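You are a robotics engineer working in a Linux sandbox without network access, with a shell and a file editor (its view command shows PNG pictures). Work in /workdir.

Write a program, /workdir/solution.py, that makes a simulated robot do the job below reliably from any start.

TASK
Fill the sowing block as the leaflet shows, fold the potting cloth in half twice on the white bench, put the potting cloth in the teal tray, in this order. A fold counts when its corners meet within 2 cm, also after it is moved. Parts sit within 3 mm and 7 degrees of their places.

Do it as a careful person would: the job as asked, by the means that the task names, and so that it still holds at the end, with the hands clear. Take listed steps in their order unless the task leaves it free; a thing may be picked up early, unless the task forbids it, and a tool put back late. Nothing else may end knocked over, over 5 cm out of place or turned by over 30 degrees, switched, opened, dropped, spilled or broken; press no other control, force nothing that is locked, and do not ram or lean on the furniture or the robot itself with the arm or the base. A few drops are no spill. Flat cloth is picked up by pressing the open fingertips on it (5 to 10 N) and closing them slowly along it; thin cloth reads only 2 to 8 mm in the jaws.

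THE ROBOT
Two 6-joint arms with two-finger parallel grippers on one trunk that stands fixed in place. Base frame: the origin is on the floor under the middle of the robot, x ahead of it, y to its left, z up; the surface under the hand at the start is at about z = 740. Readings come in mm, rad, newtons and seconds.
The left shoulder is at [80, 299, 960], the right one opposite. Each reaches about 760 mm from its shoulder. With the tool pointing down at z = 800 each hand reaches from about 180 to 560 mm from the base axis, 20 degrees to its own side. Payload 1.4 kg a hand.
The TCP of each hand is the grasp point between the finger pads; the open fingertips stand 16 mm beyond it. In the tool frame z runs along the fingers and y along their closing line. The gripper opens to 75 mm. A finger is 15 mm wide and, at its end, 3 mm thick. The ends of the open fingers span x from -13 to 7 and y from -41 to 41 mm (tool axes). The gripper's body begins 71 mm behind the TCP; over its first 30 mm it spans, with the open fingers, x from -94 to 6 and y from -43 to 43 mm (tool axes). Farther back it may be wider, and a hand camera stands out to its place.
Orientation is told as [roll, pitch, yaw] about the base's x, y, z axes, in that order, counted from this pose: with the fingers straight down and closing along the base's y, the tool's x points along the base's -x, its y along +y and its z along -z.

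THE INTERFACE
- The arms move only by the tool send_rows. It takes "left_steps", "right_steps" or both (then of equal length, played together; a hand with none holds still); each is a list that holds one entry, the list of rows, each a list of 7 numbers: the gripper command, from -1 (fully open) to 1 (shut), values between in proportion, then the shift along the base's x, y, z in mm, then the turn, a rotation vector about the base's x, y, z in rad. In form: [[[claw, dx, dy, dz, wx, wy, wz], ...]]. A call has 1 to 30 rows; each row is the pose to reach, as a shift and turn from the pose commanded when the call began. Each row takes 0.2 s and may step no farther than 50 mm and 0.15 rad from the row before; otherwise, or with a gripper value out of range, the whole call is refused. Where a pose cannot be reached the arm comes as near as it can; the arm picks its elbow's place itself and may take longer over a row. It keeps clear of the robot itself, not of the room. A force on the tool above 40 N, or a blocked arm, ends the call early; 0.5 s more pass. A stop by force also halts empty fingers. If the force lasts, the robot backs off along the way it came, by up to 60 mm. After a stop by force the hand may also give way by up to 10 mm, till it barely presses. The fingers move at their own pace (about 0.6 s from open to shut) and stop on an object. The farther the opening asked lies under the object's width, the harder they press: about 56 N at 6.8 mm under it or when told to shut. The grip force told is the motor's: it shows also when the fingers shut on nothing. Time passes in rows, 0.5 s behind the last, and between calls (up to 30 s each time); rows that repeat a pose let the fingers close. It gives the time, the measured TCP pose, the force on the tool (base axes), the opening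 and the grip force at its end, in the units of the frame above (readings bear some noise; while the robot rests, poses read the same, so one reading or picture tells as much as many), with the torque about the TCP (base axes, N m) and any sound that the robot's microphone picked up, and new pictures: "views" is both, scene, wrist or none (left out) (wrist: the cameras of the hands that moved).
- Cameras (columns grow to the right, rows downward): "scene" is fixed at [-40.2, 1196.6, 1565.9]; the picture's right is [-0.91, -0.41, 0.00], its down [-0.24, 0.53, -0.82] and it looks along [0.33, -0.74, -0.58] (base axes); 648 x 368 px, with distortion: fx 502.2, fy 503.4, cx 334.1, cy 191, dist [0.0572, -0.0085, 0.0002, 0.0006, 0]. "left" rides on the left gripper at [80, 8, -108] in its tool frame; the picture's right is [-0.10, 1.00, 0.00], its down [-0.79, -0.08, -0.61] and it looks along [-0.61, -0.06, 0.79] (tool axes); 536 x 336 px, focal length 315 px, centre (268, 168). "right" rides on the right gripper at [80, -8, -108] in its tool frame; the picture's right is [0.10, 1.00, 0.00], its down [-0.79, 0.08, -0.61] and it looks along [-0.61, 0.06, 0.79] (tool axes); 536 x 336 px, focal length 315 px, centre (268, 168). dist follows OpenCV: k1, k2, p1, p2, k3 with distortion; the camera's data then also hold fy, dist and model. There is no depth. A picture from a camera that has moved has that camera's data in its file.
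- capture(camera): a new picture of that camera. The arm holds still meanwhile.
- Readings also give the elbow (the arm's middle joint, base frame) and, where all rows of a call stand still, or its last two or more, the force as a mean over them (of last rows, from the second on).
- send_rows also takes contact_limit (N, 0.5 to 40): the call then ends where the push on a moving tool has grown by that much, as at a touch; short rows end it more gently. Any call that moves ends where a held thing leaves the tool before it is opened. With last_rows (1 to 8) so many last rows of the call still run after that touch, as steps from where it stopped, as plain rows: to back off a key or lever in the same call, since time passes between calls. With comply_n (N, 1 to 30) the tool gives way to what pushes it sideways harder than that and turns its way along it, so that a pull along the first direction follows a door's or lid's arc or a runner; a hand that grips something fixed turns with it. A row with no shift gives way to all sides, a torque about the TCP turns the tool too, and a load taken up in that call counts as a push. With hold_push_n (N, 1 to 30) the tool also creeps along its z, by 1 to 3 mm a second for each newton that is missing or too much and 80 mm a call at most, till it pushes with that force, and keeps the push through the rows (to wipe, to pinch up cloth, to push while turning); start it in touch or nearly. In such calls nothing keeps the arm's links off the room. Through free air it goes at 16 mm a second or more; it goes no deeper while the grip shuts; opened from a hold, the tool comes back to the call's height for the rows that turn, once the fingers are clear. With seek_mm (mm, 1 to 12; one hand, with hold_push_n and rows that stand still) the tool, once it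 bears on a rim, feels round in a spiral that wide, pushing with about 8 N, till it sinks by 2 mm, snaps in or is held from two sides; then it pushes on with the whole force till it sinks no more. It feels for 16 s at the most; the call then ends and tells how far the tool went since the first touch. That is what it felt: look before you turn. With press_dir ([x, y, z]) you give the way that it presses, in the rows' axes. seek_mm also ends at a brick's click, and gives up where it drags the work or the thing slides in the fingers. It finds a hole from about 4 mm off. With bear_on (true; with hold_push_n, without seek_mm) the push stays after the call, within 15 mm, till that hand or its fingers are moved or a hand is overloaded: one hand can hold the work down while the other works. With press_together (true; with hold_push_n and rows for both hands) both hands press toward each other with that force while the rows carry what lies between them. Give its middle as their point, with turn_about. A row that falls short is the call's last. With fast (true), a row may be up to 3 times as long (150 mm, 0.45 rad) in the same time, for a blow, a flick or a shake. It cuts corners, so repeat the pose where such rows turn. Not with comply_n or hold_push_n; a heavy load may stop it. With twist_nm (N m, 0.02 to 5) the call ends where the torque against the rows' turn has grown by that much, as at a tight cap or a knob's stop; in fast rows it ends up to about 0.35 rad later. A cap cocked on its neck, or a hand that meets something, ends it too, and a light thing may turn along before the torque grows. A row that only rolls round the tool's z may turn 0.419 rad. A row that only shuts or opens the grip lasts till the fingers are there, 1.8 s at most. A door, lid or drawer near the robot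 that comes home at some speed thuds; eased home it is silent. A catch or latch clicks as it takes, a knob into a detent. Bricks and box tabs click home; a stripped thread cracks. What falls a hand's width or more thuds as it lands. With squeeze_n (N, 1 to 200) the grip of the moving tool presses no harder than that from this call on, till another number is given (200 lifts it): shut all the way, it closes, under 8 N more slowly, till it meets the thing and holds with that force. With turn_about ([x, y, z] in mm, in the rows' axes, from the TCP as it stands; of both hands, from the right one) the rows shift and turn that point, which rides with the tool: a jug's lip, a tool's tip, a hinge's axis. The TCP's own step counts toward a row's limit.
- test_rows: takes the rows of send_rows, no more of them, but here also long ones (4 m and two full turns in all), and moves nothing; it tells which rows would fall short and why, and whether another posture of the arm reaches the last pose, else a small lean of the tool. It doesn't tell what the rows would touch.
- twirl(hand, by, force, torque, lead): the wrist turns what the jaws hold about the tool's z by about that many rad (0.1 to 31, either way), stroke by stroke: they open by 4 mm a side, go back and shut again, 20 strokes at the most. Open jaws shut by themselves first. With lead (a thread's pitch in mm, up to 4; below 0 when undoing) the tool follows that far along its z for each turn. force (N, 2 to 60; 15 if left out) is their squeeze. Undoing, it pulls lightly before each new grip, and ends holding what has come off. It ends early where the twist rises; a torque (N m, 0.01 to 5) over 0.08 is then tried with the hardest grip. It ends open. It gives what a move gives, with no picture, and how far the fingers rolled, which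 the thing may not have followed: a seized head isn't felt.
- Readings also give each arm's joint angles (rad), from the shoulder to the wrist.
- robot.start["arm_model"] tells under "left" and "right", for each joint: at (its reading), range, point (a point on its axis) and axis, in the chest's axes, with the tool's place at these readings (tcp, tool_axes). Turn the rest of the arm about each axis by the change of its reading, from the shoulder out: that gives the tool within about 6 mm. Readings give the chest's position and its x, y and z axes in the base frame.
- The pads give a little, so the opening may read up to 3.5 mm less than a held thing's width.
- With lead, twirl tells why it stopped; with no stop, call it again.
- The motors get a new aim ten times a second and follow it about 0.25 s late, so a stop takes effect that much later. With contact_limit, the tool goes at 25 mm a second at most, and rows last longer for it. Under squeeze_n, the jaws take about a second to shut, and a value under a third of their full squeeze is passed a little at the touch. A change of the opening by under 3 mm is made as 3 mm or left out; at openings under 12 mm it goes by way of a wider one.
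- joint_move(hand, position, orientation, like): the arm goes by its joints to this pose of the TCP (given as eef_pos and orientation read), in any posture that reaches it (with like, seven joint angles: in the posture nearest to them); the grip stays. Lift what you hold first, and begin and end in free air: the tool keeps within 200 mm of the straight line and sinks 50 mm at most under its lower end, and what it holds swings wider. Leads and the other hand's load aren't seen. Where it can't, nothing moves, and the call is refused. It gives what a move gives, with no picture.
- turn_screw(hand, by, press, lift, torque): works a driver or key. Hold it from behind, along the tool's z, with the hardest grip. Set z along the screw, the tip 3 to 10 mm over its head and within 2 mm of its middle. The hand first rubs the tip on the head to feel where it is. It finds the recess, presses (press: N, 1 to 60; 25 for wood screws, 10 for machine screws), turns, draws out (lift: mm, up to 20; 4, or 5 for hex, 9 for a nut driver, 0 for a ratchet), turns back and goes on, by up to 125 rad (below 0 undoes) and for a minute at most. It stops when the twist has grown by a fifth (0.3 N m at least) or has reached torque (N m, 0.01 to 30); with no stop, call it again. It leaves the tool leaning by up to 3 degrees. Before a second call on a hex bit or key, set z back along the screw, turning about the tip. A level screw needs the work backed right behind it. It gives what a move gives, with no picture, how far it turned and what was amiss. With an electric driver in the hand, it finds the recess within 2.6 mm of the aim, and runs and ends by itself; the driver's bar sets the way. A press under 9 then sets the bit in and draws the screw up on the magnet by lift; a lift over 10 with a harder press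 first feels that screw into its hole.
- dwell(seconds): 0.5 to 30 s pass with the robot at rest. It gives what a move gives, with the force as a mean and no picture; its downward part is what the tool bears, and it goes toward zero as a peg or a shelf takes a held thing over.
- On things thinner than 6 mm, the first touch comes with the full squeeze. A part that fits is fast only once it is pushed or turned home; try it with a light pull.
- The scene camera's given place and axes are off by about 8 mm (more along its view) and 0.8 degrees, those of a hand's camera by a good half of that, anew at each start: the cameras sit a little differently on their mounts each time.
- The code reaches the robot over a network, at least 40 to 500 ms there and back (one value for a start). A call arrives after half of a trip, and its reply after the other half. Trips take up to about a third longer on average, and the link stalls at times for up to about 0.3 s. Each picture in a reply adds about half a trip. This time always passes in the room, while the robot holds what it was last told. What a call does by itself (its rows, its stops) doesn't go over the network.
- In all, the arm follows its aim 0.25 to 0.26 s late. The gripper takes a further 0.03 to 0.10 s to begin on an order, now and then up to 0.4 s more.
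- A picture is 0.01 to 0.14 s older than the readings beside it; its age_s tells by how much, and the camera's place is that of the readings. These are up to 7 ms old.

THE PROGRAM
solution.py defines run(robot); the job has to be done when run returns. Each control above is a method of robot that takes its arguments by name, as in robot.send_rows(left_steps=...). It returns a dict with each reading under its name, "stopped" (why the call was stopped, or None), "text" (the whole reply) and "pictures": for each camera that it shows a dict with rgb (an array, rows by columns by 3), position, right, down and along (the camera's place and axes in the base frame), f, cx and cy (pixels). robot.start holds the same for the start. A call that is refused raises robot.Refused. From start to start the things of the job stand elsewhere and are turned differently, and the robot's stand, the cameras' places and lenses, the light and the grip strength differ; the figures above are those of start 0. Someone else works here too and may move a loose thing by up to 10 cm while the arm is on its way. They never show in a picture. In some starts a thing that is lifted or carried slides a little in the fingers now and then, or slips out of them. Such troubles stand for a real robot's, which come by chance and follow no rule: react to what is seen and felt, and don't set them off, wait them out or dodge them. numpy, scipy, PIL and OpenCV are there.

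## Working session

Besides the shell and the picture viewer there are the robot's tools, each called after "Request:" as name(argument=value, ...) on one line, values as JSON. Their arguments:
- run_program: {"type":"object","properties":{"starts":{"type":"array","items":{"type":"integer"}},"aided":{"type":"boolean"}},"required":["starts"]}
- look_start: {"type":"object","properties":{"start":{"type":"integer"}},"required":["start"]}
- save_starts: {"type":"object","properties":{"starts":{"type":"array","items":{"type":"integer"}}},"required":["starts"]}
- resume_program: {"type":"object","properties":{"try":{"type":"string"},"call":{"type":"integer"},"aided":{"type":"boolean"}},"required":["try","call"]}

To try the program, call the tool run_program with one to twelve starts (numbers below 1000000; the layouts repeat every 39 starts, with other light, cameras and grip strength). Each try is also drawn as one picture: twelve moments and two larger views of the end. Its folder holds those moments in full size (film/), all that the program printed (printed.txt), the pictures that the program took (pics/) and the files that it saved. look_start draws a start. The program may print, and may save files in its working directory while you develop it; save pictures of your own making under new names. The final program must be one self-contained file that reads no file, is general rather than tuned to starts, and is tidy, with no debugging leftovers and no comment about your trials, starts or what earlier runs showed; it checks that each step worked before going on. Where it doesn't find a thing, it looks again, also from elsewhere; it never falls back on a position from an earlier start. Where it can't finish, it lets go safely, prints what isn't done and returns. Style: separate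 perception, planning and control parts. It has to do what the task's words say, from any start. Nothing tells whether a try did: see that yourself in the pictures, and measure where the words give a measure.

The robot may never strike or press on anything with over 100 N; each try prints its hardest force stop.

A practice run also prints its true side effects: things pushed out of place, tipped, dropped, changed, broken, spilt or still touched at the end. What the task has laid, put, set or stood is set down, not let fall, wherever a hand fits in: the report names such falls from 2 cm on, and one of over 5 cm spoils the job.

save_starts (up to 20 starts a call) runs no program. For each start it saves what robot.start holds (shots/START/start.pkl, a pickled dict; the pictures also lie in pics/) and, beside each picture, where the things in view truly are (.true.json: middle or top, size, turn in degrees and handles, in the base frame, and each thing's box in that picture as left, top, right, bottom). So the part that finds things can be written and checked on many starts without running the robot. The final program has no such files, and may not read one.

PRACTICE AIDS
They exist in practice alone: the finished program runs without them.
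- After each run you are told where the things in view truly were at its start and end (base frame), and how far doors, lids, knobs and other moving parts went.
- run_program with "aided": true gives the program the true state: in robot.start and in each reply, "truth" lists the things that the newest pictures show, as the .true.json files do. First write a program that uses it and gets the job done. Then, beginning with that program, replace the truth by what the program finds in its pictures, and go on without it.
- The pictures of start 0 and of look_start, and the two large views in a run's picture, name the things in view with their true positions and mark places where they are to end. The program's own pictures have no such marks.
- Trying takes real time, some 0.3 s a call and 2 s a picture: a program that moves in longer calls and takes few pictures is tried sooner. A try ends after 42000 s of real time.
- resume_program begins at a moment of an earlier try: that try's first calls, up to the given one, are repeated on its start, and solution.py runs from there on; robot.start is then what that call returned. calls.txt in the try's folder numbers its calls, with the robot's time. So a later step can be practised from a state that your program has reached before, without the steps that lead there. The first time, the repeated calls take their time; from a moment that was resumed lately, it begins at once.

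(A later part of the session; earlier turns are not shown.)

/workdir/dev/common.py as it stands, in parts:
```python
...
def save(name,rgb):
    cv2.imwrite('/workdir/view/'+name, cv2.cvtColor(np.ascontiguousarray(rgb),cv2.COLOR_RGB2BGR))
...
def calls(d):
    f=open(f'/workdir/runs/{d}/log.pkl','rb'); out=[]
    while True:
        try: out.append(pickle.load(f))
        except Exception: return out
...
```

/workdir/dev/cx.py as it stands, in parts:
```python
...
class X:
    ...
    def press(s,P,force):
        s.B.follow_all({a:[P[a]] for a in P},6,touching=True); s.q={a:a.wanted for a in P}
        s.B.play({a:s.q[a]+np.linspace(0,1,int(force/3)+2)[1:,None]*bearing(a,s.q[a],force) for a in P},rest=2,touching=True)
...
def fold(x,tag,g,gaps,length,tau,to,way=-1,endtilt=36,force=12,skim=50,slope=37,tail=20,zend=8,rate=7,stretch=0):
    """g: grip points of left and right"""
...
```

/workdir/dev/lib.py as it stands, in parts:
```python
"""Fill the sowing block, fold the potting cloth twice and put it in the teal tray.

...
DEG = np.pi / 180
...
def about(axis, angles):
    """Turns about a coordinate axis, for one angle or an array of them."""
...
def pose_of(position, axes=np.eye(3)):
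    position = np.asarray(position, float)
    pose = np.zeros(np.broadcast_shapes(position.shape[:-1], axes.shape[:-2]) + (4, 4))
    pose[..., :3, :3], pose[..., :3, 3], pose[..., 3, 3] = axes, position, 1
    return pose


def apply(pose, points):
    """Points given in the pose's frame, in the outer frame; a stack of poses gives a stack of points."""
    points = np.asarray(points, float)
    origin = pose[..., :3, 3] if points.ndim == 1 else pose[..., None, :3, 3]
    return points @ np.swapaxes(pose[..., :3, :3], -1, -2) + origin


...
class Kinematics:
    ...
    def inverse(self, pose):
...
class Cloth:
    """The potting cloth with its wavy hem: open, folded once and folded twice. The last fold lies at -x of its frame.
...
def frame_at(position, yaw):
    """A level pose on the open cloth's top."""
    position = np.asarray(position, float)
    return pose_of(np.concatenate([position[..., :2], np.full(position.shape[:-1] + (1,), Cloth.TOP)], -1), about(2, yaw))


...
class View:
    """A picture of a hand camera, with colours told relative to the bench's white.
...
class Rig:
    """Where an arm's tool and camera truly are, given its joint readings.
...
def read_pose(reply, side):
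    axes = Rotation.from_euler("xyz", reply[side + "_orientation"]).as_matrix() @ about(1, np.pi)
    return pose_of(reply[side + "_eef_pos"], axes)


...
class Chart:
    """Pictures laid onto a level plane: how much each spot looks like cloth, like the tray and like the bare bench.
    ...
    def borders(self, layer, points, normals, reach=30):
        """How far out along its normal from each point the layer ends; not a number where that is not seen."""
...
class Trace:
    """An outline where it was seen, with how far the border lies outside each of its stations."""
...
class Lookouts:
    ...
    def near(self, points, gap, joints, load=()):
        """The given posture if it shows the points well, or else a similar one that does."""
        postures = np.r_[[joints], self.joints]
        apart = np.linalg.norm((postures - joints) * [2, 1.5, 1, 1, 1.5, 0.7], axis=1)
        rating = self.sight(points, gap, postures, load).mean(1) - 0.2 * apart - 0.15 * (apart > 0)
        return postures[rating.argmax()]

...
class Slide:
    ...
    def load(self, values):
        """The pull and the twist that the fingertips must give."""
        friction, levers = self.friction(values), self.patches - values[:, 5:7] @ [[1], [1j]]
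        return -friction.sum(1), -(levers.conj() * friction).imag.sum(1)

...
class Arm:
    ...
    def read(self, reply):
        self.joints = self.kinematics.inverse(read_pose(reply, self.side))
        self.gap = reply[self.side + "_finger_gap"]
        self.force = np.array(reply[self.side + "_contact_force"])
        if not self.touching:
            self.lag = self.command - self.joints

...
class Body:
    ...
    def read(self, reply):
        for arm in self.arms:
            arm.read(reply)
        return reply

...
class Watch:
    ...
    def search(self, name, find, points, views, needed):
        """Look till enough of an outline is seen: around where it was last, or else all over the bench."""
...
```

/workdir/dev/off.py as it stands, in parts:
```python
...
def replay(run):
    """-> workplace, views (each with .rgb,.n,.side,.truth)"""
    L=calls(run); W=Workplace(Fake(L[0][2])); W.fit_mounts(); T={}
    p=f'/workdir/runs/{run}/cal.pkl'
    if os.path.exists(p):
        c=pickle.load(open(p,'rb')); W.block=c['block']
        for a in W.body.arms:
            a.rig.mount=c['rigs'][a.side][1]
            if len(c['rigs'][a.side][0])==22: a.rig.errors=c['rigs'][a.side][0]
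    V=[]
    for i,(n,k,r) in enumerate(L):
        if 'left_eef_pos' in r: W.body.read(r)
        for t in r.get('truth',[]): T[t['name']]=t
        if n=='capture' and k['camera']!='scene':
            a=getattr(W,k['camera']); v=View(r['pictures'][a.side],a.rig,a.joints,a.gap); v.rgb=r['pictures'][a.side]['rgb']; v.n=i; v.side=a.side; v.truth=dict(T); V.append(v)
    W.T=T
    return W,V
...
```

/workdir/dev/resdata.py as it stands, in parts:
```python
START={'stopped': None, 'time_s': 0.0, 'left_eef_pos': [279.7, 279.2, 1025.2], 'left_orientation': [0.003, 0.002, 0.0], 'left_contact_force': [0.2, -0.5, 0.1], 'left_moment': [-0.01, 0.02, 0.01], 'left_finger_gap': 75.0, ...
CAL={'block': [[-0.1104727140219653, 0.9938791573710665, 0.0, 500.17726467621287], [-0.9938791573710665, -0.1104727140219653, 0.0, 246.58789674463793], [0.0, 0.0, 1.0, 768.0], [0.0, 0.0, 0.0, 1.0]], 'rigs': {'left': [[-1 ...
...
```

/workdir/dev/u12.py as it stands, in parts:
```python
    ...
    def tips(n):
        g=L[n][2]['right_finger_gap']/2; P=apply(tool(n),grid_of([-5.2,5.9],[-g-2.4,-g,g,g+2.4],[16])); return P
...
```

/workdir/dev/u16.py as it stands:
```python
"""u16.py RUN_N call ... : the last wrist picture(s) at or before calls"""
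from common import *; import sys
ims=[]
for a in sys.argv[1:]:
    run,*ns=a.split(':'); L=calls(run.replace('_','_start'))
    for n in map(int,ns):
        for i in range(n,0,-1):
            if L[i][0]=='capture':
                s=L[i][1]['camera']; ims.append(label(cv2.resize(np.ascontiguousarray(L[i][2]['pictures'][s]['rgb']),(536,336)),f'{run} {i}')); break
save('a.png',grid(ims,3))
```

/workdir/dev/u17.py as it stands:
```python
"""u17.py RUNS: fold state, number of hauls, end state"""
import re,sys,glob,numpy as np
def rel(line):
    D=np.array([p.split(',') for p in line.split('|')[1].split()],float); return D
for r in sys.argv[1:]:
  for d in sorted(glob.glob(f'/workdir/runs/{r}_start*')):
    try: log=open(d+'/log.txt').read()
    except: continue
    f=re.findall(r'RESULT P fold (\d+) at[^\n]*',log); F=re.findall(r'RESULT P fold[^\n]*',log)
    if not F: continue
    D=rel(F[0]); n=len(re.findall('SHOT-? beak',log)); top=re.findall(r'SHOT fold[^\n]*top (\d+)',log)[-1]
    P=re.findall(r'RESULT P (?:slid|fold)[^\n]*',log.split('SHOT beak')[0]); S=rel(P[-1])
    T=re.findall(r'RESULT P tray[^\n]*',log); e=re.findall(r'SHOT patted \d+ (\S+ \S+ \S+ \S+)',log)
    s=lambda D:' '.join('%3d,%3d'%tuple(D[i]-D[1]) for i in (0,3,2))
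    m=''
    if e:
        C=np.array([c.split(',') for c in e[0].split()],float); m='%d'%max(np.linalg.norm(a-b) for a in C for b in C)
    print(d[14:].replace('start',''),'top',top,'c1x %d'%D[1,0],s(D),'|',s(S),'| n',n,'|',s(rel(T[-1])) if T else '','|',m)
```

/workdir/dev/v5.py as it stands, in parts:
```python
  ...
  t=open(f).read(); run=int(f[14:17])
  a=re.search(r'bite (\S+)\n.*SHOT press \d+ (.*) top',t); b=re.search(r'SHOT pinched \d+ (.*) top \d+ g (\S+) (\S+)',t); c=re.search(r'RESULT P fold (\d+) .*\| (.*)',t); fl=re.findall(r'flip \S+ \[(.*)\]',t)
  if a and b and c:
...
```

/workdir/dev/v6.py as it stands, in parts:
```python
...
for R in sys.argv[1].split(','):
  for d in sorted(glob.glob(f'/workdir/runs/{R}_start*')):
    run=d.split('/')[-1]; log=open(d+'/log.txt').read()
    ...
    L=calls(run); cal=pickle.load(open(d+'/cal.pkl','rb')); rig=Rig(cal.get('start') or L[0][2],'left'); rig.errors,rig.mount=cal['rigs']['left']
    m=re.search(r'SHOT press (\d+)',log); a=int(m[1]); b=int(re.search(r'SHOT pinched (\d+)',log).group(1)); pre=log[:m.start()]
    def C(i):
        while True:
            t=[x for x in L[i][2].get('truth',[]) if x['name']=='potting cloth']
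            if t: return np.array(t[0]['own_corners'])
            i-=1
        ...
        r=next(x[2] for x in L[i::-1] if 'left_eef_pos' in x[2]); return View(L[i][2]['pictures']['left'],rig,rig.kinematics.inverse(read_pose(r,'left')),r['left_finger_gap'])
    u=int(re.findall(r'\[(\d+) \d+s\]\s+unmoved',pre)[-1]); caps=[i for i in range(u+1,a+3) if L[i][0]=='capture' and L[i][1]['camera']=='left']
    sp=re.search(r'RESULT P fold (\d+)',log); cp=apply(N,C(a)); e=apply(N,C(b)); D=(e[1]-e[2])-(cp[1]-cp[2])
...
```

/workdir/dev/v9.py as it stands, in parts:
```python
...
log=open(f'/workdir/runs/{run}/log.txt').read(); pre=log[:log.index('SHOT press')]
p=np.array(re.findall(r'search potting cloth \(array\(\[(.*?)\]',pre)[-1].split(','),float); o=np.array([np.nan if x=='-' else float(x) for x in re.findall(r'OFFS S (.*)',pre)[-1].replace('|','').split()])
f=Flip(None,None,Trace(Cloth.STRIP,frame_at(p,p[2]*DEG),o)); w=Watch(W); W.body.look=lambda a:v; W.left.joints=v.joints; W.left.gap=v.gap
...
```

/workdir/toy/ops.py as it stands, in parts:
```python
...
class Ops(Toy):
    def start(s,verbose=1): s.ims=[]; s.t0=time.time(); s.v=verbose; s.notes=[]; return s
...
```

```bash
cd /workdir/dev && python3 u17.py 139; for f in ../runs/139_start*/log.txt; do grep " bite " $f | awk '{printf "%s,%s ",$4,$5} END{printf "| "}'; done; echo; grep "TROUBLE\|SETBACK" ../runs/139_*/log.txt | cut -c13-150; for n in 406 414; do sed -n '/ drape /,$p' ../runs/139_start$n/log.txt | grep -v "settle\|search\|unmoved\|short\|OFFS" | cut -c1-150 | sed -n '/flip [0-9]/,$p'; done
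```

```text
139_1023 top 22 c1x 71   1,  2   7,  1   3,  3 |   0,  1   6,  1   2,  3 | n 1 |   3,  6   7,  2   4,  3 | 15
139_406 top 30 c1x 82 -20, 15  -1, 13  -2, 12 | -21, 15   0, 14  -2, 12 | n 3 | -23, 24   2, 15   0, 12 | 32
139_414 top 23 c1x 64  10,  1  16,-12   3,  2 |  10,  1  15,-12   2,  2 | n 1 |   6,  3  13,-12   3,  1 | 21
139_415 top 25 c1x 71   2,  2   6, -3   2,  3 |   1,  3   5, -3   2,  3 | n 1 |   5,  5   9, -3   5,  1 | 16
139_416 top 24 c1x 68   0,  5   6, -1   3,  2 |   0,  5   6, -3   3,  1 | n 1 |   2,  8   8, -2   5,  0 | 15
139_417 top 32 c1x 72  -1, -3   3, -7   3,  3 |  -1, -3   3, -8   3,  2 | n 1 |   5, -2   6, -7   4,  1 | 15
139_418 top 23 c1x 70   2,  7   6, -2   1,  3 |   3,  7   6, -2   1,  3 | n 1 |   2, 10   7, -2   2,  2 | 16
139_419 top 27 c1x 68   5,  3   6, -2   4,  1 |   4,  4   5, -1   4,  2 | n 1 |   4,  6   7, -2   4,  1 | 16
139_421 top 30 c1x 70   3,  3   7, -3   5,  2 |   1,  5   7, -3   5,  1 | n 2 |   3,  7   7, -1   4,  2 | 15
139_422 top 28 c1x 63   3,  6  12,  0   7,  1 |   4,  6  12,  1   6,  3 | n 1 |   4, 10  11,  2   5,  2 | 14
139_423 top 22 c1x 65   4, -1   8, -3   2,  2 |   4,  1   8, -3   3,  2 | n 1 |   1,  4   7, -3   3,  0 | 14
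139_424 top 26 c1x 69   4,  3  10, -2   4,  3 |   3,  3   9, -2   4,  3 | n 1 |  -2,  6  10, -2   3,  1 | 14
0.2,-5.3 0.2,-2.4 | -1.6,2.5 -1.1,0.8 | -0.8,-5.4 1.2,-2.5 -0.1,-0.9 | -1.8,2.7 -2.5,-0.9 1.9,0.8 -0.9,-0.3 | 0.2,-2.4 -0.3,-1.1 | -3.6,-2.6 -4.0,-0.0 -2.2,0.7 3.2,1.4 -1.5,-1.5 0.3,-0.7 | -2.2,-1.5 -0.5,-0.3 | 1.6,-0.5 0.2,-0.2 | -0.2,-3.5 -0.5,0.4 | 2.7,1.2 2.0,-0.0 -1.0,0.0 | -1.0,-1.6 | 1.0,-0.5 | 
start406/log.txt:[621 1083s] SETBACK the fold is not in the fingers
start406/log.txt:[653 1136s] SETBACK the fold is not in the fingers
start421/log.txt:[582 949s] SETBACK the fold is not in the fingers
[518 894s] flip 0.4 [346, -55, -10, -112, 0, 0, 31, 1, -7, 28, 11, -21, 35, 0, 0, 15, -2, -8, 18, 1, -30, 15]
[534 925s]   bite -1.6 2.5
[542 934s]   bite -1.1 0.8
[542 934s] SHOT press 542 348,-55,1 666,-114,1 671,-112,3 353,-57,3 top 26 g 46.4 44.8
[543 938s]   pinch [7.0, 2.6]
[545 942s] SHOT pinched 545 399,-66,30 656,-121,1 656,-109,2 397,-67,48 top 48 g 2.5 2.6
[551 950s]   far end [ 3. -1. -2. -1.  3. 11. 12. 13. 15. 15. 11. 12. 13. 15. 16.]
[551 950s] end [449.4 -79.6  -6.1] [ 10. -21.  33.   1. -30.  16.]
[551 950s] SHOT in 551 329,-56,119 453,-86,1 453,-75,2 332,-58,136 top 136 g 2.5 2.6
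[556 957s]   far end [ 2.  0. -1. -0. -0. -5. -3. -2. nan nan -3. -2. -2. -0.  0.]
[556 957s] end [452.  -75.3  -8.3] [ 11. -21.  34.   2. -30.  16.]
[556 957s] SHOT in 556 383,-74,76 453,-86,1 453,-75,2 388,-74,93 top 93 g 2.5 2.6
[557 959s] SHOT laid 557 423,-73,22 453,-86,1 452,-74,4 429,-73,38 top 38 g 2.5 2.6
[560 965s] SHOT under 560 435,-67,14 453,-85,0 453,-73,1 454,-72,2 top 31 g 30.4 29.5
[573 988s] SHOT fold 572 435,-67,8 453,-85,1 453,-73,3 454,-72,4 top 30 g 30.4 0.0
[573 988s] RESULT P fold 26 at 361 -142 -9 | 62,85 82,70 80,82 81,83
[582 1002s] haul 9.2 [361, -142, -9, 17, 8, -43, 25, 17, 10]
[582 1002s] slide 1 0.1 [ 544. -193.   80.] [ 542. -193.   80.   -1.  -24.  -65.    0.   13.]
[604 1051s] SHOT slid 604 467,-118,8 486,-100,1 474,-100,3 472,-98,4 top 26 g 30.4 0.0
[604 1051s] RESULT P slid 27 at 543 -194 80 | 61,88 82,73 80,85 82,87
[613 1065s] haul 0.7 [543, -194, 80, 0, 0, 14, 13, 40, 19]
[619 1078s] SHOT beak 619 467,-118,8 486,-100,1 474,-100,3 472,-98,4 top 26 g 30.4 42.9
[621 1083s] SETBACK the fold is not in the fingers
[622 1083s] SHOT setback 621 467,-117,8 486,-99,1 474,-99,3 472,-98,4 top 27 g 30.4 0.0
[644 1119s] haul 0.7 [542, -195, 79, 1, 0, 10, 13, 40, 19]
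[651 1131s] SHOT beak 651 467,-116,8 487,-99,1 474,-99,3 473,-97,4 top 27 g 30.4 42.0
[653 1136s] SETBACK the fold is not in the fingers
[654 1136s] SHOT setback 653 467,-115,8 487,-98,1 475,-98,3 473,-96,4 top 27 g 30.4 0.2
[676 1172s] haul 0.7 [541, -195, 78, 1, 1, 10, 13, 40, 19]
[682 1183s] SHOT beak 682 467,-115,8 487,-98,1 475,-98,3 473,-96,4 top 27 g 30.4 41.9
[684 1188s] SHOT gripped 684 465,-117,8 485,-99,1 473,-99,3 471,-98,4 top 27 g 30.4 1.8
[686 1196s] SHOT in 686 425,-383,10 452,-366,5 441,-363,6 439,-360,8 top 34 g 30.4 1.8
[697 1215s] SHOT tray 697 424,-383,10 452,-366,5 441,-363,6 439,-360,8 top 29 g 30.4 0.0
[697 1215s] RESULT P tray 33 at 501 -461 76 | 58,94 81,70 81,82 83,85
[744 1286s] SHOT patted 743 424,-383,10 451,-366,5 440,-363,6 438,-360,8 top 29 g 30.4 6.0
[745 1288s] END
[476 822s] flip 0.9 [329, 72, -10, -62, 0, 0, 28, 0, -1, 26, 2, -18, 28, 0, 0, 18, -2, -10, 18, -1, -28, 20]
[489 853s]   bite -0.8 -5.4
[495 861s]   bite 1.2 -2.5
[501 868s]   bite -0.1 -0.9
[501 868s] SHOT press 501 331,71,1 647,8,1 652,10,3 334,67,3 top 17 g 46.4 43.7
[502 872s]   pinch [4.9, 8.5]
[504 875s] SHOT pinched 504 380,60,17 643,7,1 647,8,3 379,55,21 top 38 g 4.7 8.3
[510 883s]   far end [ 2. -1. -2.  1.  1.  7.  9.  9. 10. 10.  9.  7.  8.  9. 13.]
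[510 883s] end [485.7  47.3  -4.1] [  2. -18.  27.  -1. -27.  22.]
[510 883s] SHOT in 510 359,70,107 482,46,1 486,48,3 359,65,112 top 123 g 4.5 8.1
[515 890s]   far end [ 0.  0. -1.  0.  0. -2. -0.  0.  0. nan nan nan  1. -0. -4.]
[515 890s] end [486.4  43.7  -6.3] [  2. -19.  28.  -1. -27.  21.]
[515 890s] SHOT in 515 419,55,63 482,46,1 486,48,3 420,50,67 top 82 g 4.5 7.9
[516 893s] SHOT laid 516 452,49,11 474,49,1 477,51,3 454,44,15 top 35 g 4.5 7.9
[519 899s] SHOT under 519 488,49,0 476,51,0 479,52,1 493,36,1 top 23 g 29.9 30.1
[532 921s] SHOT fold 531 487,50,14 477,50,1 480,52,3 491,36,13 top 23 g 29.9 0.0
[532 921s] RESULT P fold 23 at 402 -25 -8 | 74,86 64,85 67,87 80,73
[541 936s] haul 11.7 [402, -25, -8, 17, -6, -39, -6, 47, 24]
[541 936s] slide 0 0.1 [393. -72.  91.] [383. -80.  91.   3.  55. -90.   4.   4.]
[565 994s] SHOT slid 565 303,0,14 304,-10,1 302,-8,3 316,5,13 top 22 g 72.9 0.0
[565 994s] RESULT P slid 23 at 386 -78 89 | 76,85 66,84 68,86 81,72
[575 1010s] haul 1.3 [386, -78, 89, 1, 2, 7, 6, 38, 21]
[581 1021s] SHOT beak 581 303,0,14 304,-10,1 302,-8,3 316,5,13 top 22 g 72.9 42.5
[583 1025s] SHOT gripped 583 301,-2,14 304,-9,1 302,-6,3 316,6,13 top 25 g 72.9 3.4
[585 1033s] SHOT in 585 297,-279,18 301,-283,5 299,-280,7 311,-269,17 top 30 g 72.9 1.8
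[596 1053s] SHOT tray 596 297,-278,18 301,-283,5 299,-280,7 311,-268,17 top 27 g 72.9 0.0
[596 1053s] RESULT P tray 22 at 393 -342 98 | 77,86 71,83 74,84 84,71
[618 1084s] SHOT patted 617 297,-278,18 302,-283,5 299,-279,7 312,-268,17 top 27 g 72.9 5.9
[619 1087s] END
```

```bash
cd /workdir/dev && cat > w1.py <<'EOF'
import re,glob,numpy as np,sys
R=[];N=[]
for f in sorted(glob.glob('/workdir/runs/1[1-9]?_start*/log.txt')):
    run=int(f[14:17]); t=open(f).read()
    if run<129 or 'RESULT P fold' not in t: continue
    t=t[:t.index('RESULT P fold')+200]
    g=lambda k:[np.array([p.split(',') for p in m.split()],float) for m in re.findall(rf'SHOT {k} \d+ (.*) top',t)]
    ends=[np.array(m.split(),float) for m in re.findall(r'\] end \[(.*?)\]',t)]; yaw=np.radians(ends[-1][2]); A=np.array([[np.cos(yaw),-np.sin(yaw)],[np.sin(yaw),np.cos(yaw)]])
    i1,i2=g('in')[-2:]; la=g('laid')[-1]; fo=g('fold')[-1]; r=lambda v:v[:2]@A
    pin=eval(re.findall(r'pinch (\[.*\])',t)[-1]); top=int(re.findall(r'SHOT press.*top (\d+)',t)[-1])
    R.append(np.r_[top,pin,r(i2[1]-i1[1])[0],r(la[1]-i2[1]),r(ends[-1]-i2[1]),ends[-1][2]-ends[-2][2],r(la[0]-ends[-1]),r(fo[0]-la[0]),r(fo[1]-la[1])[0],r(fo[0]-fo[1]),r(fo[3]-fo[1])]); N.append(f[14:17]+'_'+f[23:-8])
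R=np.array(R); print('         top pinch  mv1   mv2     est   dyaw  laid   unroll  mv3   c0      c3')
for n,r in sorted(zip(N,R),key=lambda p:p[1][-2]): print('%-8s'%n,' '.join('%3.0f'%x for x in r))
print(' '*8,' '.join('%3.0f'%x for x in np.median(R,0)))
EOF
python3 w1.py; python3 u16.py 139_406:526:527:542:550 139_414:515:513
```

```text
         top pinch  mv1   mv2     est   dyaw  laid   unroll  mv3   c0      c3
139_406   26   7   3   0   0   0  -3  10  -2 -29  -2  11   8  -0 -20  15  -1  13
135_409   22   4   9   0   2  -1   5  -1  -3 -33  -5  25  -2  -3  -3  -7  -1  -3
131_406   17   7   9   0  -1  -0  -5  13   1 -35  -3  26  11   0 -13  21   1  12
139_417   17   4   3   0   0   0   2   1  -1 -33  -8  30   5   0  -1  -3   3  -7
130_364   18   7   4   0  -0   1   0   1  -1 -32  -3  32   5  -0  -0   1   3  -4
130_368   17   7   4   0   0   0   3   2   0 -34   0  30   3   0  -2   5   3  -3
130_377   18   6  11   0   1   0   1  -0   1 -32  -2  30   2  -1  -1  -1   3  -8
129_356   18   5   4   0   0   0   5   2  -3 -35  -5  30   5   0  -0   2   4   1
130_383   17   6   3   0   0   0   3   0  -3 -33  -2  34   5   2   2   3   4  -2
130_390   18   5   4   0   1  -0   5  -1  -3 -35   2  29   6  -4   2   4   4  -3
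129_350   17   4   4   0   2  -1   2   0   0 -32  -3  33   3  -0   1  -1   4  -2
131_401   17   9  10   0   0   0   6   1  -2 -126 -35 115  33  -0  -4  -1   4  -3
131_410   17   7   3   0   0   0   6  -0  -3 -35  -5  33   7   2   1   1   5  -2
130_351   18   6   4   0   0   0   3   1  -2 -34  -3  32   6   0   1   2   5  -5
129_355   18   4   4   0   0   1   4   2  -3 -34  -2  29   6  -2   1   5   5  -2
130_395   18   6   9   0   0   0   4   1  -3 -35  -3  28   6  -3   0   2   5  -0
131_404   17   6   9   0   0   0  -0   1  -0 -34  -0  32   2  -2   0   1   5   1
139_419   18   6   4   0  -0   1   3   1  -2 -34  -1  38   6   2   5   4   5  -1
133_406   17   6   9   0   0   0   1   2  -1 -35  -3  34   8   1  -1   3   5  -3
139_418   18   6   3   0  -2   1   2   2  -3 -33  -2  32   8   1   2   7   5  -2
139_415   18   4   4   0   1   0   1   3  -1 -31  -9  32   9  -1   2   1   6  -4
139_416   18   5   5   0  -1   0   3   1  -1 -34   1  29   3  -1   0   5   6  -1
129_354   17   8   9   0   1  -0   2   3  -1 -32  -6  28   4  -1  -2   0   6   1
130_372   18   4   8   0   0   0   4   0  -2 -36  -4  32   5  -2   2   0   6  -2
131_413   17   6   4   0   0   0   4   2  -2 -34  -3  31   7  -1   2   5   6   1
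130_366   18   6   9   0  -0   1   5  -1  -3 -36  -1  32   6  -1   2   1   6  -5
131_408   18   5   4   0   0   0   5   0  -3 -35  -3  31   6  -1   3   2   6  -5
129_352   18   7   8   0   0   0   1  -0  -1 -36  -1  34   7  -1   2   3   6  -1
134_401   17   6   5   0   1   0   6   1  -2 -35  -5  32   8   2   1   3   6  -2
131_405   17   5   4   0  -1  -0   3  -0  -2 -33  -5  29   6  -1   1  -3   6  -8
139_421   17   3   5   0   0   0   7   0  -4 -35  -2  32   5   1   3   3   7  -3
139_1023  18   5   9   0   0   0   4   0  -3 -34  -1  33   3   2   1   1   7   0
129_349   17   8   4   0  -0   1   7  -1  -3 -39  -0  34   6   0   2   5   7  -1
129_353   18   6   4   0  -2   0   2   1  -1 -31  -4  33   6   2   4   5   8  -6
129_359   18   4   5   0  -2   1   4  -1  -1 -32  -4  31   9   1   4   3   8  -7
130_396   17   4   5  -1  -1   0   4  -1  -1 -34  -3  31   9  -3   4   2   8  -4
139_423   18   4   4  -1   0   0   4  -0  -1 -32  -3  34   2   2   4  -1   8  -3
131_412   17   8   8   0   0   0   7  -1  -2 -39  -1  34   7  -1   3   4   8  -0
131_402   17   4   7   0   0   0   4   2  -2 -33  -5  31   5   0   2   2   8   0
129_358   17   4   5   0  -3   0   3   0  -1 -29  -5  27   8   2   1   4   8   0
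129_357   19   4   8   0  -1   1   3  -0  -2 -32  -3  27   5  -5   4  -4   9  -6
130_375   17   5   5   0   0   0   5  -1  -3 -31  -4  30   4  -1   4  -3   9  -7
139_424   17   4   8   0   0   0   4   1  -2 -35  -5  30   9  -5   4   3  10  -2
131_379   18   9   3   0   1   0   8   2  -5 -38  -3  37   2   0   6   2  10   3
139_422   18   3   6   0  -0   1   5  -1  -1 -33   1  31   7   1   3   6  12  -0
131_409   21   6   3   0  -3   2   5   0  -3 -31  -6  24   1  -7   9  -7  14  -6
139_414   17   5   8   0  -8   2   5  -2  -2 -35   1  35   5   3  10   1  15 -12
132_406   17   4   4   0   0   0   3   2  -2 -35  -7  41   9  -2  12   2  16  -5
131_400   18   8   9  -1   1  -1   5   0  -0 -34  -2  34  -0  -2   6  -2  18  -5
          18   6   5   0   0   0   4   0  -2 -34  -3  32   6  -0   2   2   6  -2
```

View /workdir/view/a.png

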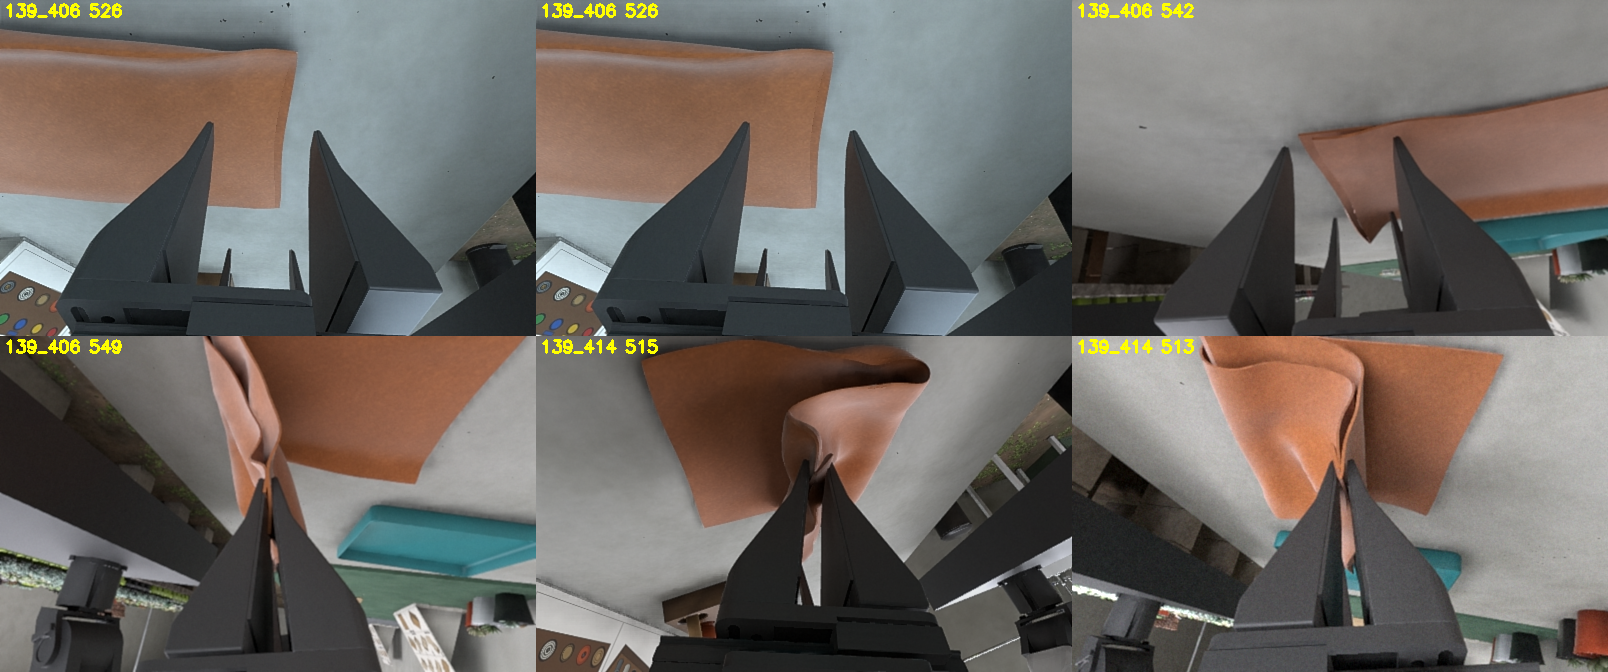

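```bash
cd /workdir/dev && cat > w2.py <<'EOF'
"""w2.py RUNS: right hand's bite from its hover picture"""
from off import *; import re
rows=[]
for R in sys.argv[1].split(','):
  for d in sorted(glob.glob(f'/workdir/runs/{R}_start*')):
    run=d.split('/')[-1]; log=open(d+'/log.txt').read()
    if 'SHOT press' not in log or 'RESULT P fold' not in log: continue
    L=calls(run); cal=pickle.load(open(d+'/cal.pkl','rb')); rig=Rig(cal.get('start') or L[0][2],'right'); rig.errors,rig.mount=cal['rigs']['right']
    m=re.search(r'SHOT press (\d+).*top (\d+)',log); a=int(m[1]); b=int(re.search(r'SHOT pinched (\d+)',log).group(1)); pre=log[:m.start()]
    def C(i):
        while True:
            t=[x for x in L[i][2].get('truth',[]) if x['name']=='potting cloth']
            if t: return np.array(t[0]['own_corners'])
            i-=1
    p=np.array(re.findall(r'search potting cloth \(array\(\[(.*?)\]',pre)[-1].split(','),float); o=np.array([np.nan if x=='-' else float(x) for x in re.findall(r'OFFS S (.*)',pre)[-1].replace('|','').split()])
    strip=Trace(Cloth.STRIP,frame_at(p,p[2]*DEG),o); border=apply(np.linalg.inv(strip.frame),strip.points); near=strip.frame@pose_of([border[4,0],border[5,1],0],about(2,-90*DEG)); N=np.linalg.inv(near)
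    def reading(i): return next(x[2] for x in L[i::-1] if 'left_eef_pos' in x[2])
    J=lambda i:rig.kinematics.inverse(read_pose(reading(i),'right'))
    u=int(re.findall(r'\[(\d+) \d+s\]\s+unmoved',pre)[-1]); v=View(L[u][2]['pictures']['right'],rig,J(u),reading(u)['right_finger_gap']); ch=Chart([(v,v.free)],Cloth.TOP+1)
    tool=rig.tool(J(a)); tips=apply(N@tool,np.array([[0,s*22,16] for s in(1,-1)])); t=tips[tips[:,0].argmax()]; w=border[10,0]-border[4,0]
    hem=ch.borders(ch.cloth,apply(near,[[0,w+35,0]]),-near[None,:3,0],18)[0]; side=ch.borders(ch.cloth,apply(near,[[12,w,0],[12,0,0]]),np.outer([-1,1],near[:3,1]),25)
    sp=re.search(r'RESULT P fold (\d+) .*\| (.*)',log); P=np.array([p.split(',') for p in sp[2].split()],float); cp=apply(N,C(a)); e=apply(N,C(b)); D=(e[1]-e[2])-(cp[1]-cp[2]); pin=eval(re.findall(r'pinch (\[.*\])',log)[-1])
    rows.append(np.r_[int(R),int(run[9:]),t[0]+hem,t[1]-w+side[0],side[1]-t[1],cp[0,1]-t[1],np.arccos(-tool[2,2])/DEG,int(m[2]),pin,np.hypot(*D[:2]),P[0]-P[1],P[3]-P[1],int(sp[1]),log.count('beak'),int(re.findall(r'SHOT fold[^\n]*top (\d+)',log)[-1])])
np.save(f'/tmp/w2_{sys.argv[2]}.npy',np.array(rows))
EOF
(python3 w2.py 119,120,139 a & python3 w2.py 129,130,131 b; wait); python3 - <<'EOF'
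import numpy as np
R=np.r_[np.load('/tmp/w2_a.npy'),np.load('/tmp/w2_b.npy')]; R=R[np.argsort(R[:,2])]
S=['%d_%-4d b%.1f i%.0f w%.0f/%.0f t%d top%d p%.0f,%-2.0f s%-2.0f %3d,%-2d %2d,%-3d %d n%d h%d'%tuple(r) for r in R]; h=(len(S)+1)//2
for a,b in zip(S[:h],S[h:]+['']): print(a,'|',b)
EOF
```

```text
119_328  b31.9 i14 w144/148 t15 top17 p6,8  s0    4,0   5,-7  15 n1 h24 | 120_335  b37.4 i15 w145/147 t16 top18 p6,8  s1    2,4   9,-3  16 n1 h24
131_409  b32.1 i-1 w132/128 t20 top21 p6,3  s1    9,-7 14,-5  19 n1 h31 | 119_334  b37.5 i11 w148/151 t15 top18 p7,7  s8   -6,10  2,3   17 n1 h42
131_400  b33.2 i14 w146/147 t19 top18 p8,9  s1    5,-3 17,-5  19 n1 h31 | 120_346  b37.5 i14 w147/150 t15 top18 p5,4  s1    1,-1  6,-4  14 n1 h27
129_358  b33.7 i8 w143/145 t16 top17 p4,5  s1    1,4   8,1   15 n1 h36 | 120_345  b37.6 i13 w146/149 t15 top17 p5,4  s0   -1,2   3,-4  14 n2 h29
129_356  b34.5 i13 w146/150 t18 top18 p5,4  s1    0,2   4,1   13 n1 h26 | 129_359  b37.6 i13 w146/148 t16 top18 p4,5  s1    4,3   8,-7  20 n1 h31
131_412  b34.5 i12 w148/150 t14 top17 p8,8  s1    3,4   8,-1  14 n1 h20 | 131_379  b37.7 i14 w147/151 t16 top18 p9,3  s1    6,2  10,3   13 n1 h46
119_323  b34.7 i16 w145/148 t16 top17 p7,3  s1   -3,1   3,-4  13 n1 h36 | 139_421  b37.7 i18 w144/143 t16 top17 p3,5  s1    3,3   7,-3  14 n2 h30
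139_406  b35.0 i3 w145/148 t14 top26 p7,3  s11 -20,15 -1,13  26 n3 h30 | 131_402  b37.7 i14 w146/147 t15 top17 p4,7  s1    2,2   8,1   14 n1 h22
130_390  b35.0 i13 w147/152 t16 top18 p5,4  s1    2,3   4,-4  14 n1 h43 | 130_383  b37.8 i16 w144/148 t16 top17 p6,3  s0    2,3   4,-2  13 n1 h27
131_406  b35.2 i8 w144/146 t14 top17 p7,9  s13 -14,20  1,12  29 n2 h26 | 120_341  b37.8 i12 w147/149 t16 top18 p6,5  s1    5,5   8,0   15 n1 h42
119_314  b35.3 i12 w147/149 t16 top17 p5,8  s0    3,-2  6,-7  15 n1 h39 | 131_404  b37.8 i15 w145/148 t16 top17 p6,9  s1    0,1   5,1   15 n1 h37
119_329  b35.6 i14 w145/151 t17 top19 p6,3  s1   -2,7   5,1   17 n1 h26 | 130_375  b37.8 i10 w147/148 t17 top17 p5,5  s1    5,-3 10,-6  16 n1 h25
131_401  b35.6 i14 w145/145 t17 top17 p9,10 s0   -4,-1  4,-2  19 n2 h35 | 139_418  b37.9 i14 w148/151 t15 top18 p6,3  s1    2,7   6,-2  14 n1 h23
131_410  b35.6 i12 w146/150 t18 top17 p7,3  s1    1,0   5,-2  14 n4 h44 | 139_414  b37.9 i11 w147/149 t16 top17 p5,8  s1   10,1  16,-12 23 n1 h23
129_355  b35.8 i12 w146/148 t15 top18 p4,4  s1    1,5   5,-2  14 n1 h28 | 120_338  b37.9 i10 w150/150 t17 top22 p6,10 s3   -3,-3  0,-8  14 n4 h33
130_396  b35.9 i15 w149/150 t15 top17 p4,5  s0    4,2   8,-3  14 n1 h25 | 119_320  b38.0 i13 w147/150 t16 top18 p5,4  s1    7,-4  7,-4  15 n1 h25
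130_351  b35.9 i16 w143/148 t16 top18 p6,4  s1    0,2   5,-5  14 n1 h33 | 131_405  b38.2 i14 w147/149 t22 top17 p5,4  s1    1,-3  7,-7  15 n1 h32
139_417  b35.9 i16 w144/149 t16 top17 p4,3  s0   -1,-3  3,-7  16 n1 h32 | 131_408  b38.2 i15 w144/149 t16 top18 p5,4  s1    3,1   7,-5  15 n1 h25
119_325  b36.1 i14 w146/149 t15 top18 p4,3  s1    4,4   6,-3  14 n1 h31 | 120_339  b38.2 i17 w143/147 t16 top18 p5,4  s0    6,-2 12,-12 20 n1 h31
130_395  b36.2 i14 w147/148 t16 top18 p6,9  s1    0,2   5,0   13 n1 h35 | 130_366  b38.2 i13 w148/151 t16 top18 p6,9  s1    2,1   6,-5  14 n1 h29
129_350  b36.3 i17 w145/146 t20 top17 p4,4  s0    1,-1  4,-2  15 n1 h27 | 119_316  b38.2 i13 w147/148 t15 top18 p7,8  s1   -2,-1  4,-4  13 n1 h25
139_416  b36.5 i15 w144/145 t19 top18 p5,5  s1    0,5   6,-1  13 n1 h24 | 129_354  b38.3 i15 w143/143 t16 top17 p8,9  s4   -2,0   6,1   14 n1 h32
120_347  b36.5 i17 w142/146 t17 top17 p6,8  s1    1,-2  7,-8  16 n1 h37 | 129_353  b38.3 i13 w143/148 t18 top18 p6,4  s1    5,5   8,-5  16 n1 h25
120_337  b36.6 i15 w146/148 t16 top17 p6,4  s0    1,2   4,-4  13 n2 h34 | 139_1023 b38.3 i13 w146/147 t15 top18 p5,9  s2    1,2   7,1   14 n1 h22
130_364  b36.7 i14 w144/149 t16 top18 p7,4  s0    0,1   4,-3  13 n1 h27 | 139_415  b38.5 i16 w147/148 t16 top18 p4,4  s1    2,2   6,-3  14 n1 h25
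130_368  b36.9 i14 w146/148 t17 top17 p7,4  s0   -1,5   4,-2  17 n1 h26 | 120_348  b38.6 i15 w144/149 t18 top17 p4,6  s0    6,-6  7,-5  16 n1 h31
130_372  b37.0 i13 w146/149 t17 top18 p4,8  s0    2,0   6,-2  14 n1 h47 | 129_357  b38.7 i13 w147/150 t15 top19 p4,8  s1    5,-4  9,-6  16 n1 h36
120_343  b37.3 i16 w146/150 t15 top18 p4,3  s0    3,-10  3,1   20 n2 h27 | 139_424  b38.8 i14 w147/148 t14 top17 p4,8  s2    4,3  10,-2  14 n1 h26
139_422  b37.4 i11 w149/149 t17 top18 p3,6  s0    3,6  12,0   15 n1 h28 | 130_377  b38.9 i9 w151/151 t18 top18 p6,11 s2   -1,-1  4,-7  15 n1 h37
119_315  b37.4 i14 w145/148 t15 top18 p6,4  s0    3,4   7,-6  15 n1 h31 | 129_352  b39.0 i14 w147/151 t15 top18 p7,8  s1    2,3   7,-1  14 n1 h36
120_344  b37.4 i12 w145/148 t15 top17 p7,5  s1   -1,3   3,-1  14 n1 h25 | 139_419  b39.6 i14 w146/150 t15 top18 p6,4  s1    5,3   6,-2  16 n1 h27
120_336  b37.4 i14 w148/148 t15 top18 p4,9  s1    7,3  10,-2  15 n1 h26 | 131_413  b39.6 i18 w147/146 t16 top17 p6,4  s1    3,5   6,0   15 n1 h30
139_423  b37.4 i15 w145/149 t16 top18 p4,4  s1    4,-1  8,-3  19 n1 h22 | 119_333  bnan inan w144/146 t15 top25 p5,4  s1    0,1   3,-7  14 n1 h27
129_349  b37.4 i12 w148/148 t17 top17 p8,4  s0    2,5   7,-1  16 n1 h29 | 
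```

```bash
cd /workdir/dev && cat mkvar.py; python3 - <<'EOF'
from common import *
L=calls('139_start406')
for i in range(539,548):
    n,k,r=L[i]; print(i,n,{a:(np.shape(b) if 'steps' in a else b) for a,b in k.items()},r.get('left_finger_gap'),r.get('left_gripper_force'),r.get('stopped'),r.get('left_contact_force'),r.get('left_eef_pos'))
print(np.round(L[543][1]['left_steps'][0],2)[:,:4].tolist())
import glob,pickle
for d in sorted(glob.glob('/workdir/runs/139_start*')):
    L=calls(d.split('/')[-1]); print(d[-4:],max(x[2].get('left_gripper_force',0) for x in L),end='; ')
EOF
```

```text
"""mkvar.py variant.py RUN_N:first ... : replay logged calls after 'first' up to the second 'in' shot, through variant(robot,calls)"""
from common import *; import sys,re
out={}
for a in sys.argv[2:]:
    run,first=a.split(':'); run=run.replace('_','_start'); first=int(first); L=calls(run); log=open(f'/workdir/runs/{run}/log.txt').read()
    last=int(re.search(r'SHOT under (\d+)',log)[1])+2
    t=float(next(l for l in open(f'/workdir/runs/{run}/calls.txt') if l.split()[0]==str(first)).split()[1]); out[t]=[(n,k) for n,k,r in L[first+1:last+1] if n=='send_rows']; print(run,first,t,list(out[t][0][1]))
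s='import numpy as np\nLOGGED='+repr(out)+'''
def run(robot):
    calls=LOGGED[min(LOGGED,key=lambda t:abs(t-robot.start['time_s']))]; robot.capture(camera='scene'); last=[None]
    def send(**k):
        r=robot.send_rows(**k); t=[x for x in r['truth'] if x['name']=='potting cloth'][0]; C=np.array(t['own_corners'])-[0,0,740]
        s=' '.join('%d,%d,%d'%tuple(c) for c in (C[0]-C[1],C[3]-C[0],C[2]-C[1]))+' g %.1f %.1f'%(r['left_finger_gap'],r['right_finger_gap'])
        if s!=last[0]: print(s,r['stopped'] or '')
        last[0]=s; return r
    variant(robot,send,[k for n,k in calls])
'''+open(sys.argv[1]).read()
open('/workdir/solution.py','w').write(s)
539 send_rows {'views': 'none', 'left_steps': (1, 2, 7), 'right_steps': (1, 2, 7)} 46.5 0.1 None [0.4, -0.5, 1.4] [360.7, -62.7, 764.3]
540 send_rows {'views': 'none', 'left_steps': (1, 7, 7), 'right_steps': (1, 7, 7)} 46.4 0.2 None [-0.2, -0.8, 16.0] [359.6, -59.5, 759.1]
541 dwell {'seconds': 0.5} 46.4 0.1 None [-0.2, 0.1, 15.8] [359.6, -59.5, 759.1]
542 capture {'camera': 'left'} None None None None None
543 send_rows {'views': 'none', 'left_steps': (1, 14, 7), 'right_steps': (1, 14, 7), 'squeeze_n': 200} 7.0 15.7 None [-3.3, 1.1, 17.3] [368.9, -61.4, 759.4]
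544 send_rows {'views': 'none', 'left_steps': (1, 5, 7), 'right_steps': (1, 5, 7)} 2.5 53.9 None [-1.0, 0.8, 0.4] [368.1, -64.4, 763.7]
545 send_rows {'views': 'none', 'left_steps': (1, 3, 7), 'right_steps': (1, 3, 7)} 2.5 54.2 None [-1.6, 1.1, -0.1] [396.4, -68.7, 779.5]
546 send_rows {'views': 'none', 'left_steps': (1, 15, 7), 'right_steps': (1, 15, 7)} 2.5 53.9 None [-0.2, -1.7, 0.9] [237.9, -39.6, 891.2]
547 send_rows {'views': 'none', 'left_steps': (1, 10, 7), 'right_steps': (1, 10, 7)} 2.5 54.3 None [0.4, -0.2, -0.1] [328.7, -57.6, 869.5]
[[-0.12, 3.35, -1.55, 0.34], [-0.0, 5.37, -1.87, -0.07], [0.11, 7.33, -2.15, -0.49], [0.22, 9.42, -2.6, -0.93], [0.33, 11.13, -2.73, -1.43], [0.44, 12.86, -2.95, 0.44], [0.55, 12.99, -3.51, -0.25], [0.67, 13.29, -2.71, -1.23], [0.78, 15.67, -1.66, -3.97], [0.89, 17.71, -2.4, -4.06], [1.0, 19.99, -2.91, -4.21], [1.0, 19.99, -2.91, -4.21], [1.0, 19.99, -2.91, -4.21], [1.0, 19.99, -2.91, -4.21]]
1023 38.6; t406 54.3; t414 46.1; t415 53.2; t416 55.5; t417 58.4; t418 54.6; t419 59.5; t421 46.2; t422 41.6; t423 54.4; t424 54.5; 
```

```bash
cd /workdir/dev && cat > w3.py <<'EOF'
from common import *; import glob,re,sys
S=[]
for R in sys.argv[1].split(','):
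  for d in sorted(glob.glob(f'/workdir/runs/{R}_start*')):
    run=d.split('/')[-1]; log=open(d+'/log.txt').read()
    if 'SHOT press' not in log or 'RESULT P fold' not in log: continue
    L=calls(run); a=int(re.search(r'SHOT press (\d+)',log)[1]); b=int(re.search(r'SHOT pinched (\d+)',log)[1]); G=max(x[2].get('left_gripper_force',0) for x in L)
    def C(i):
        t=[x for x in L[i][2].get('truth',[]) if x['name']=='potting cloth']; c=np.array(t[0]['own_corners']); return c[3]-c[0]
    S.append((L[a+1][2]['left_finger_gap'],'%-8s'%run.replace('start','')+' '.join('%.1f/%3.0f%% %2.0f'%(L[i][2]['left_finger_gap'],100*L[i][2]['left_gripper_force']/G,C(i)[2]) for i in range(a+1,b+1))))
S=[s for _,s in sorted(S)]; h=(len(S)+1)//2
for a,b in zip(S[:h],S[h:]+['']): print('%-52s'%a,'|',b)
EOF
python3 w3.py 119,120,129,130,131,139
```

```text
139_421 3.3/ 49% 29 3.2/ 50% 28 3.2/ 51% 28          | 120_337 5.8/ 72%  5 4.8/ 62%  6 4.8/ 61%  6
139_422 3.3/ 54%  7 3.3/ 53%  8 3.3/ 54% 10          | 130_377 5.8/ 60%  5 4.1/ 99%  4 4.1/100%  4
139_415 3.6/100%  5 3.6/100%  5 3.6/ 99%  5          | 131_409 5.8/ 61%  4 4.1/ 98%  3 4.1/100%  3
139_423 3.8/ 99%  4 3.7/ 99%  4 3.7/ 98%  4          | 120_347 5.9/ 59%  4 4.0/ 99%  4 4.0/ 98%  3
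129_350 3.9/ 98%  4 3.6/ 98%  4 3.6/ 99%  4          | 129_353 6.0/ 39%  3 4.0/100%  2 4.0/100%  2
131_402 4.0/100%  3 3.6/100%  3 3.6/ 98%  3          | 139_419 6.0/ 55%  5 4.0/100%  5 4.0/ 99%  5
130_372 4.1/100%  5 3.7/ 99%  5 3.7/ 99%  5          | 130_351 6.1/ 51%  4 3.9/ 99%  4 3.9/ 99%  4
120_343 4.2/ 98%  5 4.0/ 98%  5 3.8/ 97%  4          | 130_366 6.1/ 45%  3 4.2/100%  3 4.2/100%  3
120_348 4.2/ 99%  3 3.8/100%  3 3.8/ 99%  3          | 131_413 6.1/ 47%  2 4.3/100%  2 4.3/ 99%  2
129_355 4.2/ 98%  3 4.0/100%  3 4.0/ 99%  3          | 119_329 6.2/ 55%  3 4.7/ 98%  4 4.7/ 98%  3
129_357 4.2/ 99%  4 4.0/ 99%  5 4.0/ 98%  4          | 120_335 6.2/ 44%  2 4.5/100%  3 4.5/ 98%  2
120_336 4.3/ 99%  5 4.3/ 99%  5 4.3/ 99%  5          | 120_341 6.2/ 59%  4 4.7/ 99%  6 4.3/ 99%  5
130_396 4.3/100%  4 4.0/ 99%  5 4.0/ 99%  4          | 130_383 6.2/ 60%  5 3.9/ 99%  4 3.9/ 99%  4
139_417 4.3/ 64%  3 4.0/ 59%  3 3.4/ 99%  3          | 131_404 6.2/ 54%  5 4.3/ 99%  5 4.0/ 99%  5
119_325 4.4/ 99%  3 4.1/100%  3 4.1/ 98%  3          | 130_395 6.4/ 65%  4 4.0/ 99%  5 4.0/ 99%  5
129_358 4.5/ 42% 28 3.5/ 27% 28 3.5/ 27% 28          | 119_315 6.5/ 30%  3 4.4/ 99%  3 4.3/ 99%  3
129_359 4.5/ 99%  5 3.8/ 99%  4 3.8/100%  4          | 139_418 6.5/ 31%  3 4.1/ 99%  4 4.1/100%  3
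139_424 4.5/ 63% 18 3.6/ 99% 18 3.6/ 99% 18          | 130_364 6.7/ 46%  5 4.2/ 98%  5 4.2/ 97%  4
119_320 4.6/100%  4 4.2/ 99%  4 4.2/ 99%  4          | 119_323 6.8/ 47%  5 4.7/ 99%  5 4.0/ 99%  5
131_405 4.6/ 91%  5 4.6/ 88%  5 4.3/ 87%  5          | 120_344 7.0/ 42%  4 4.4/ 85%  5 4.1/ 99%  5
120_339 4.7/100%  5 4.1/ 99%  5 4.1/ 99%  5          | 130_368 7.0/ 59%  4 4.3/ 99%  4 4.2/100%  3
130_375 4.7/ 62%  5 4.7/ 61%  5 4.7/ 59%  4          | 139_406 7.0/ 29% 17 2.5/ 99% 18 2.5/100% 18
130_390 4.7/100%  4 4.3/ 99%  4 4.3/100%  4          | 129_352 7.2/ 55%  2 6.7/ 51%  4 6.1/ 42%  4
119_314 4.8/ 66%  4 4.2/ 59%  4 4.2/ 60%  4          | 131_406 7.2/ 41%  4 5.5/ 20%  4 5.4/ 20%  5
119_333 4.8/100%  3 4.8/100%  3 4.4/ 99%  3          | 119_334 7.3/ 56%  2 3.8/ 99%  3 3.8/100%  3
120_345 4.8/100%  3 4.5/100%  3 4.5/100%  2          | 131_410 7.3/ 85% 13 7.0/ 80% 14 7.0/ 80% 14
139_414 4.9/ 93%  4 4.7/ 89%  4 4.7/ 89%  4          | 119_316 7.4/ 66% 18 6.5/ 55% 17 6.5/ 54% 17
129_356 5.0/ 60%  4 4.0/ 99%  4 4.0/ 97%  4          | 129_354 7.6/ 57% 16 2.9/ 98% 30 2.9/100% 29
131_408 5.0/ 87%  3 4.8/ 84%  3 4.8/ 83%  3          | 129_349 8.1/ 97%  5 7.8/ 92%  5 7.8/ 91%  5
139_416 5.0/ 98%  3 4.7/ 99%  3 4.6/100%  3          | 131_400 8.4/ 86% 28 8.1/ 84% 29 7.8/ 82% 29
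120_346 5.2/ 60%  5 4.2/ 99%  5 4.0/ 99%  4          | 131_412 8.4/100% 26 8.0/ 96% 27 8.0/ 95% 27
139_10235.2/ 95%  4 4.4/ 91%  4 4.4/ 90%  4          | 131_379 8.6/ 88% 17 8.4/ 84% 18 8.2/ 81% 19
120_338 5.5/ 64%  4 4.0/ 99%  4 3.9/100%  4          | 131_401 9.3/100% 13 9.3/ 97% 12 9.3/ 97% 13
119_328 5.7/ 61%  4 4.2/ 99%  5 3.9/ 99%  4          | 
```

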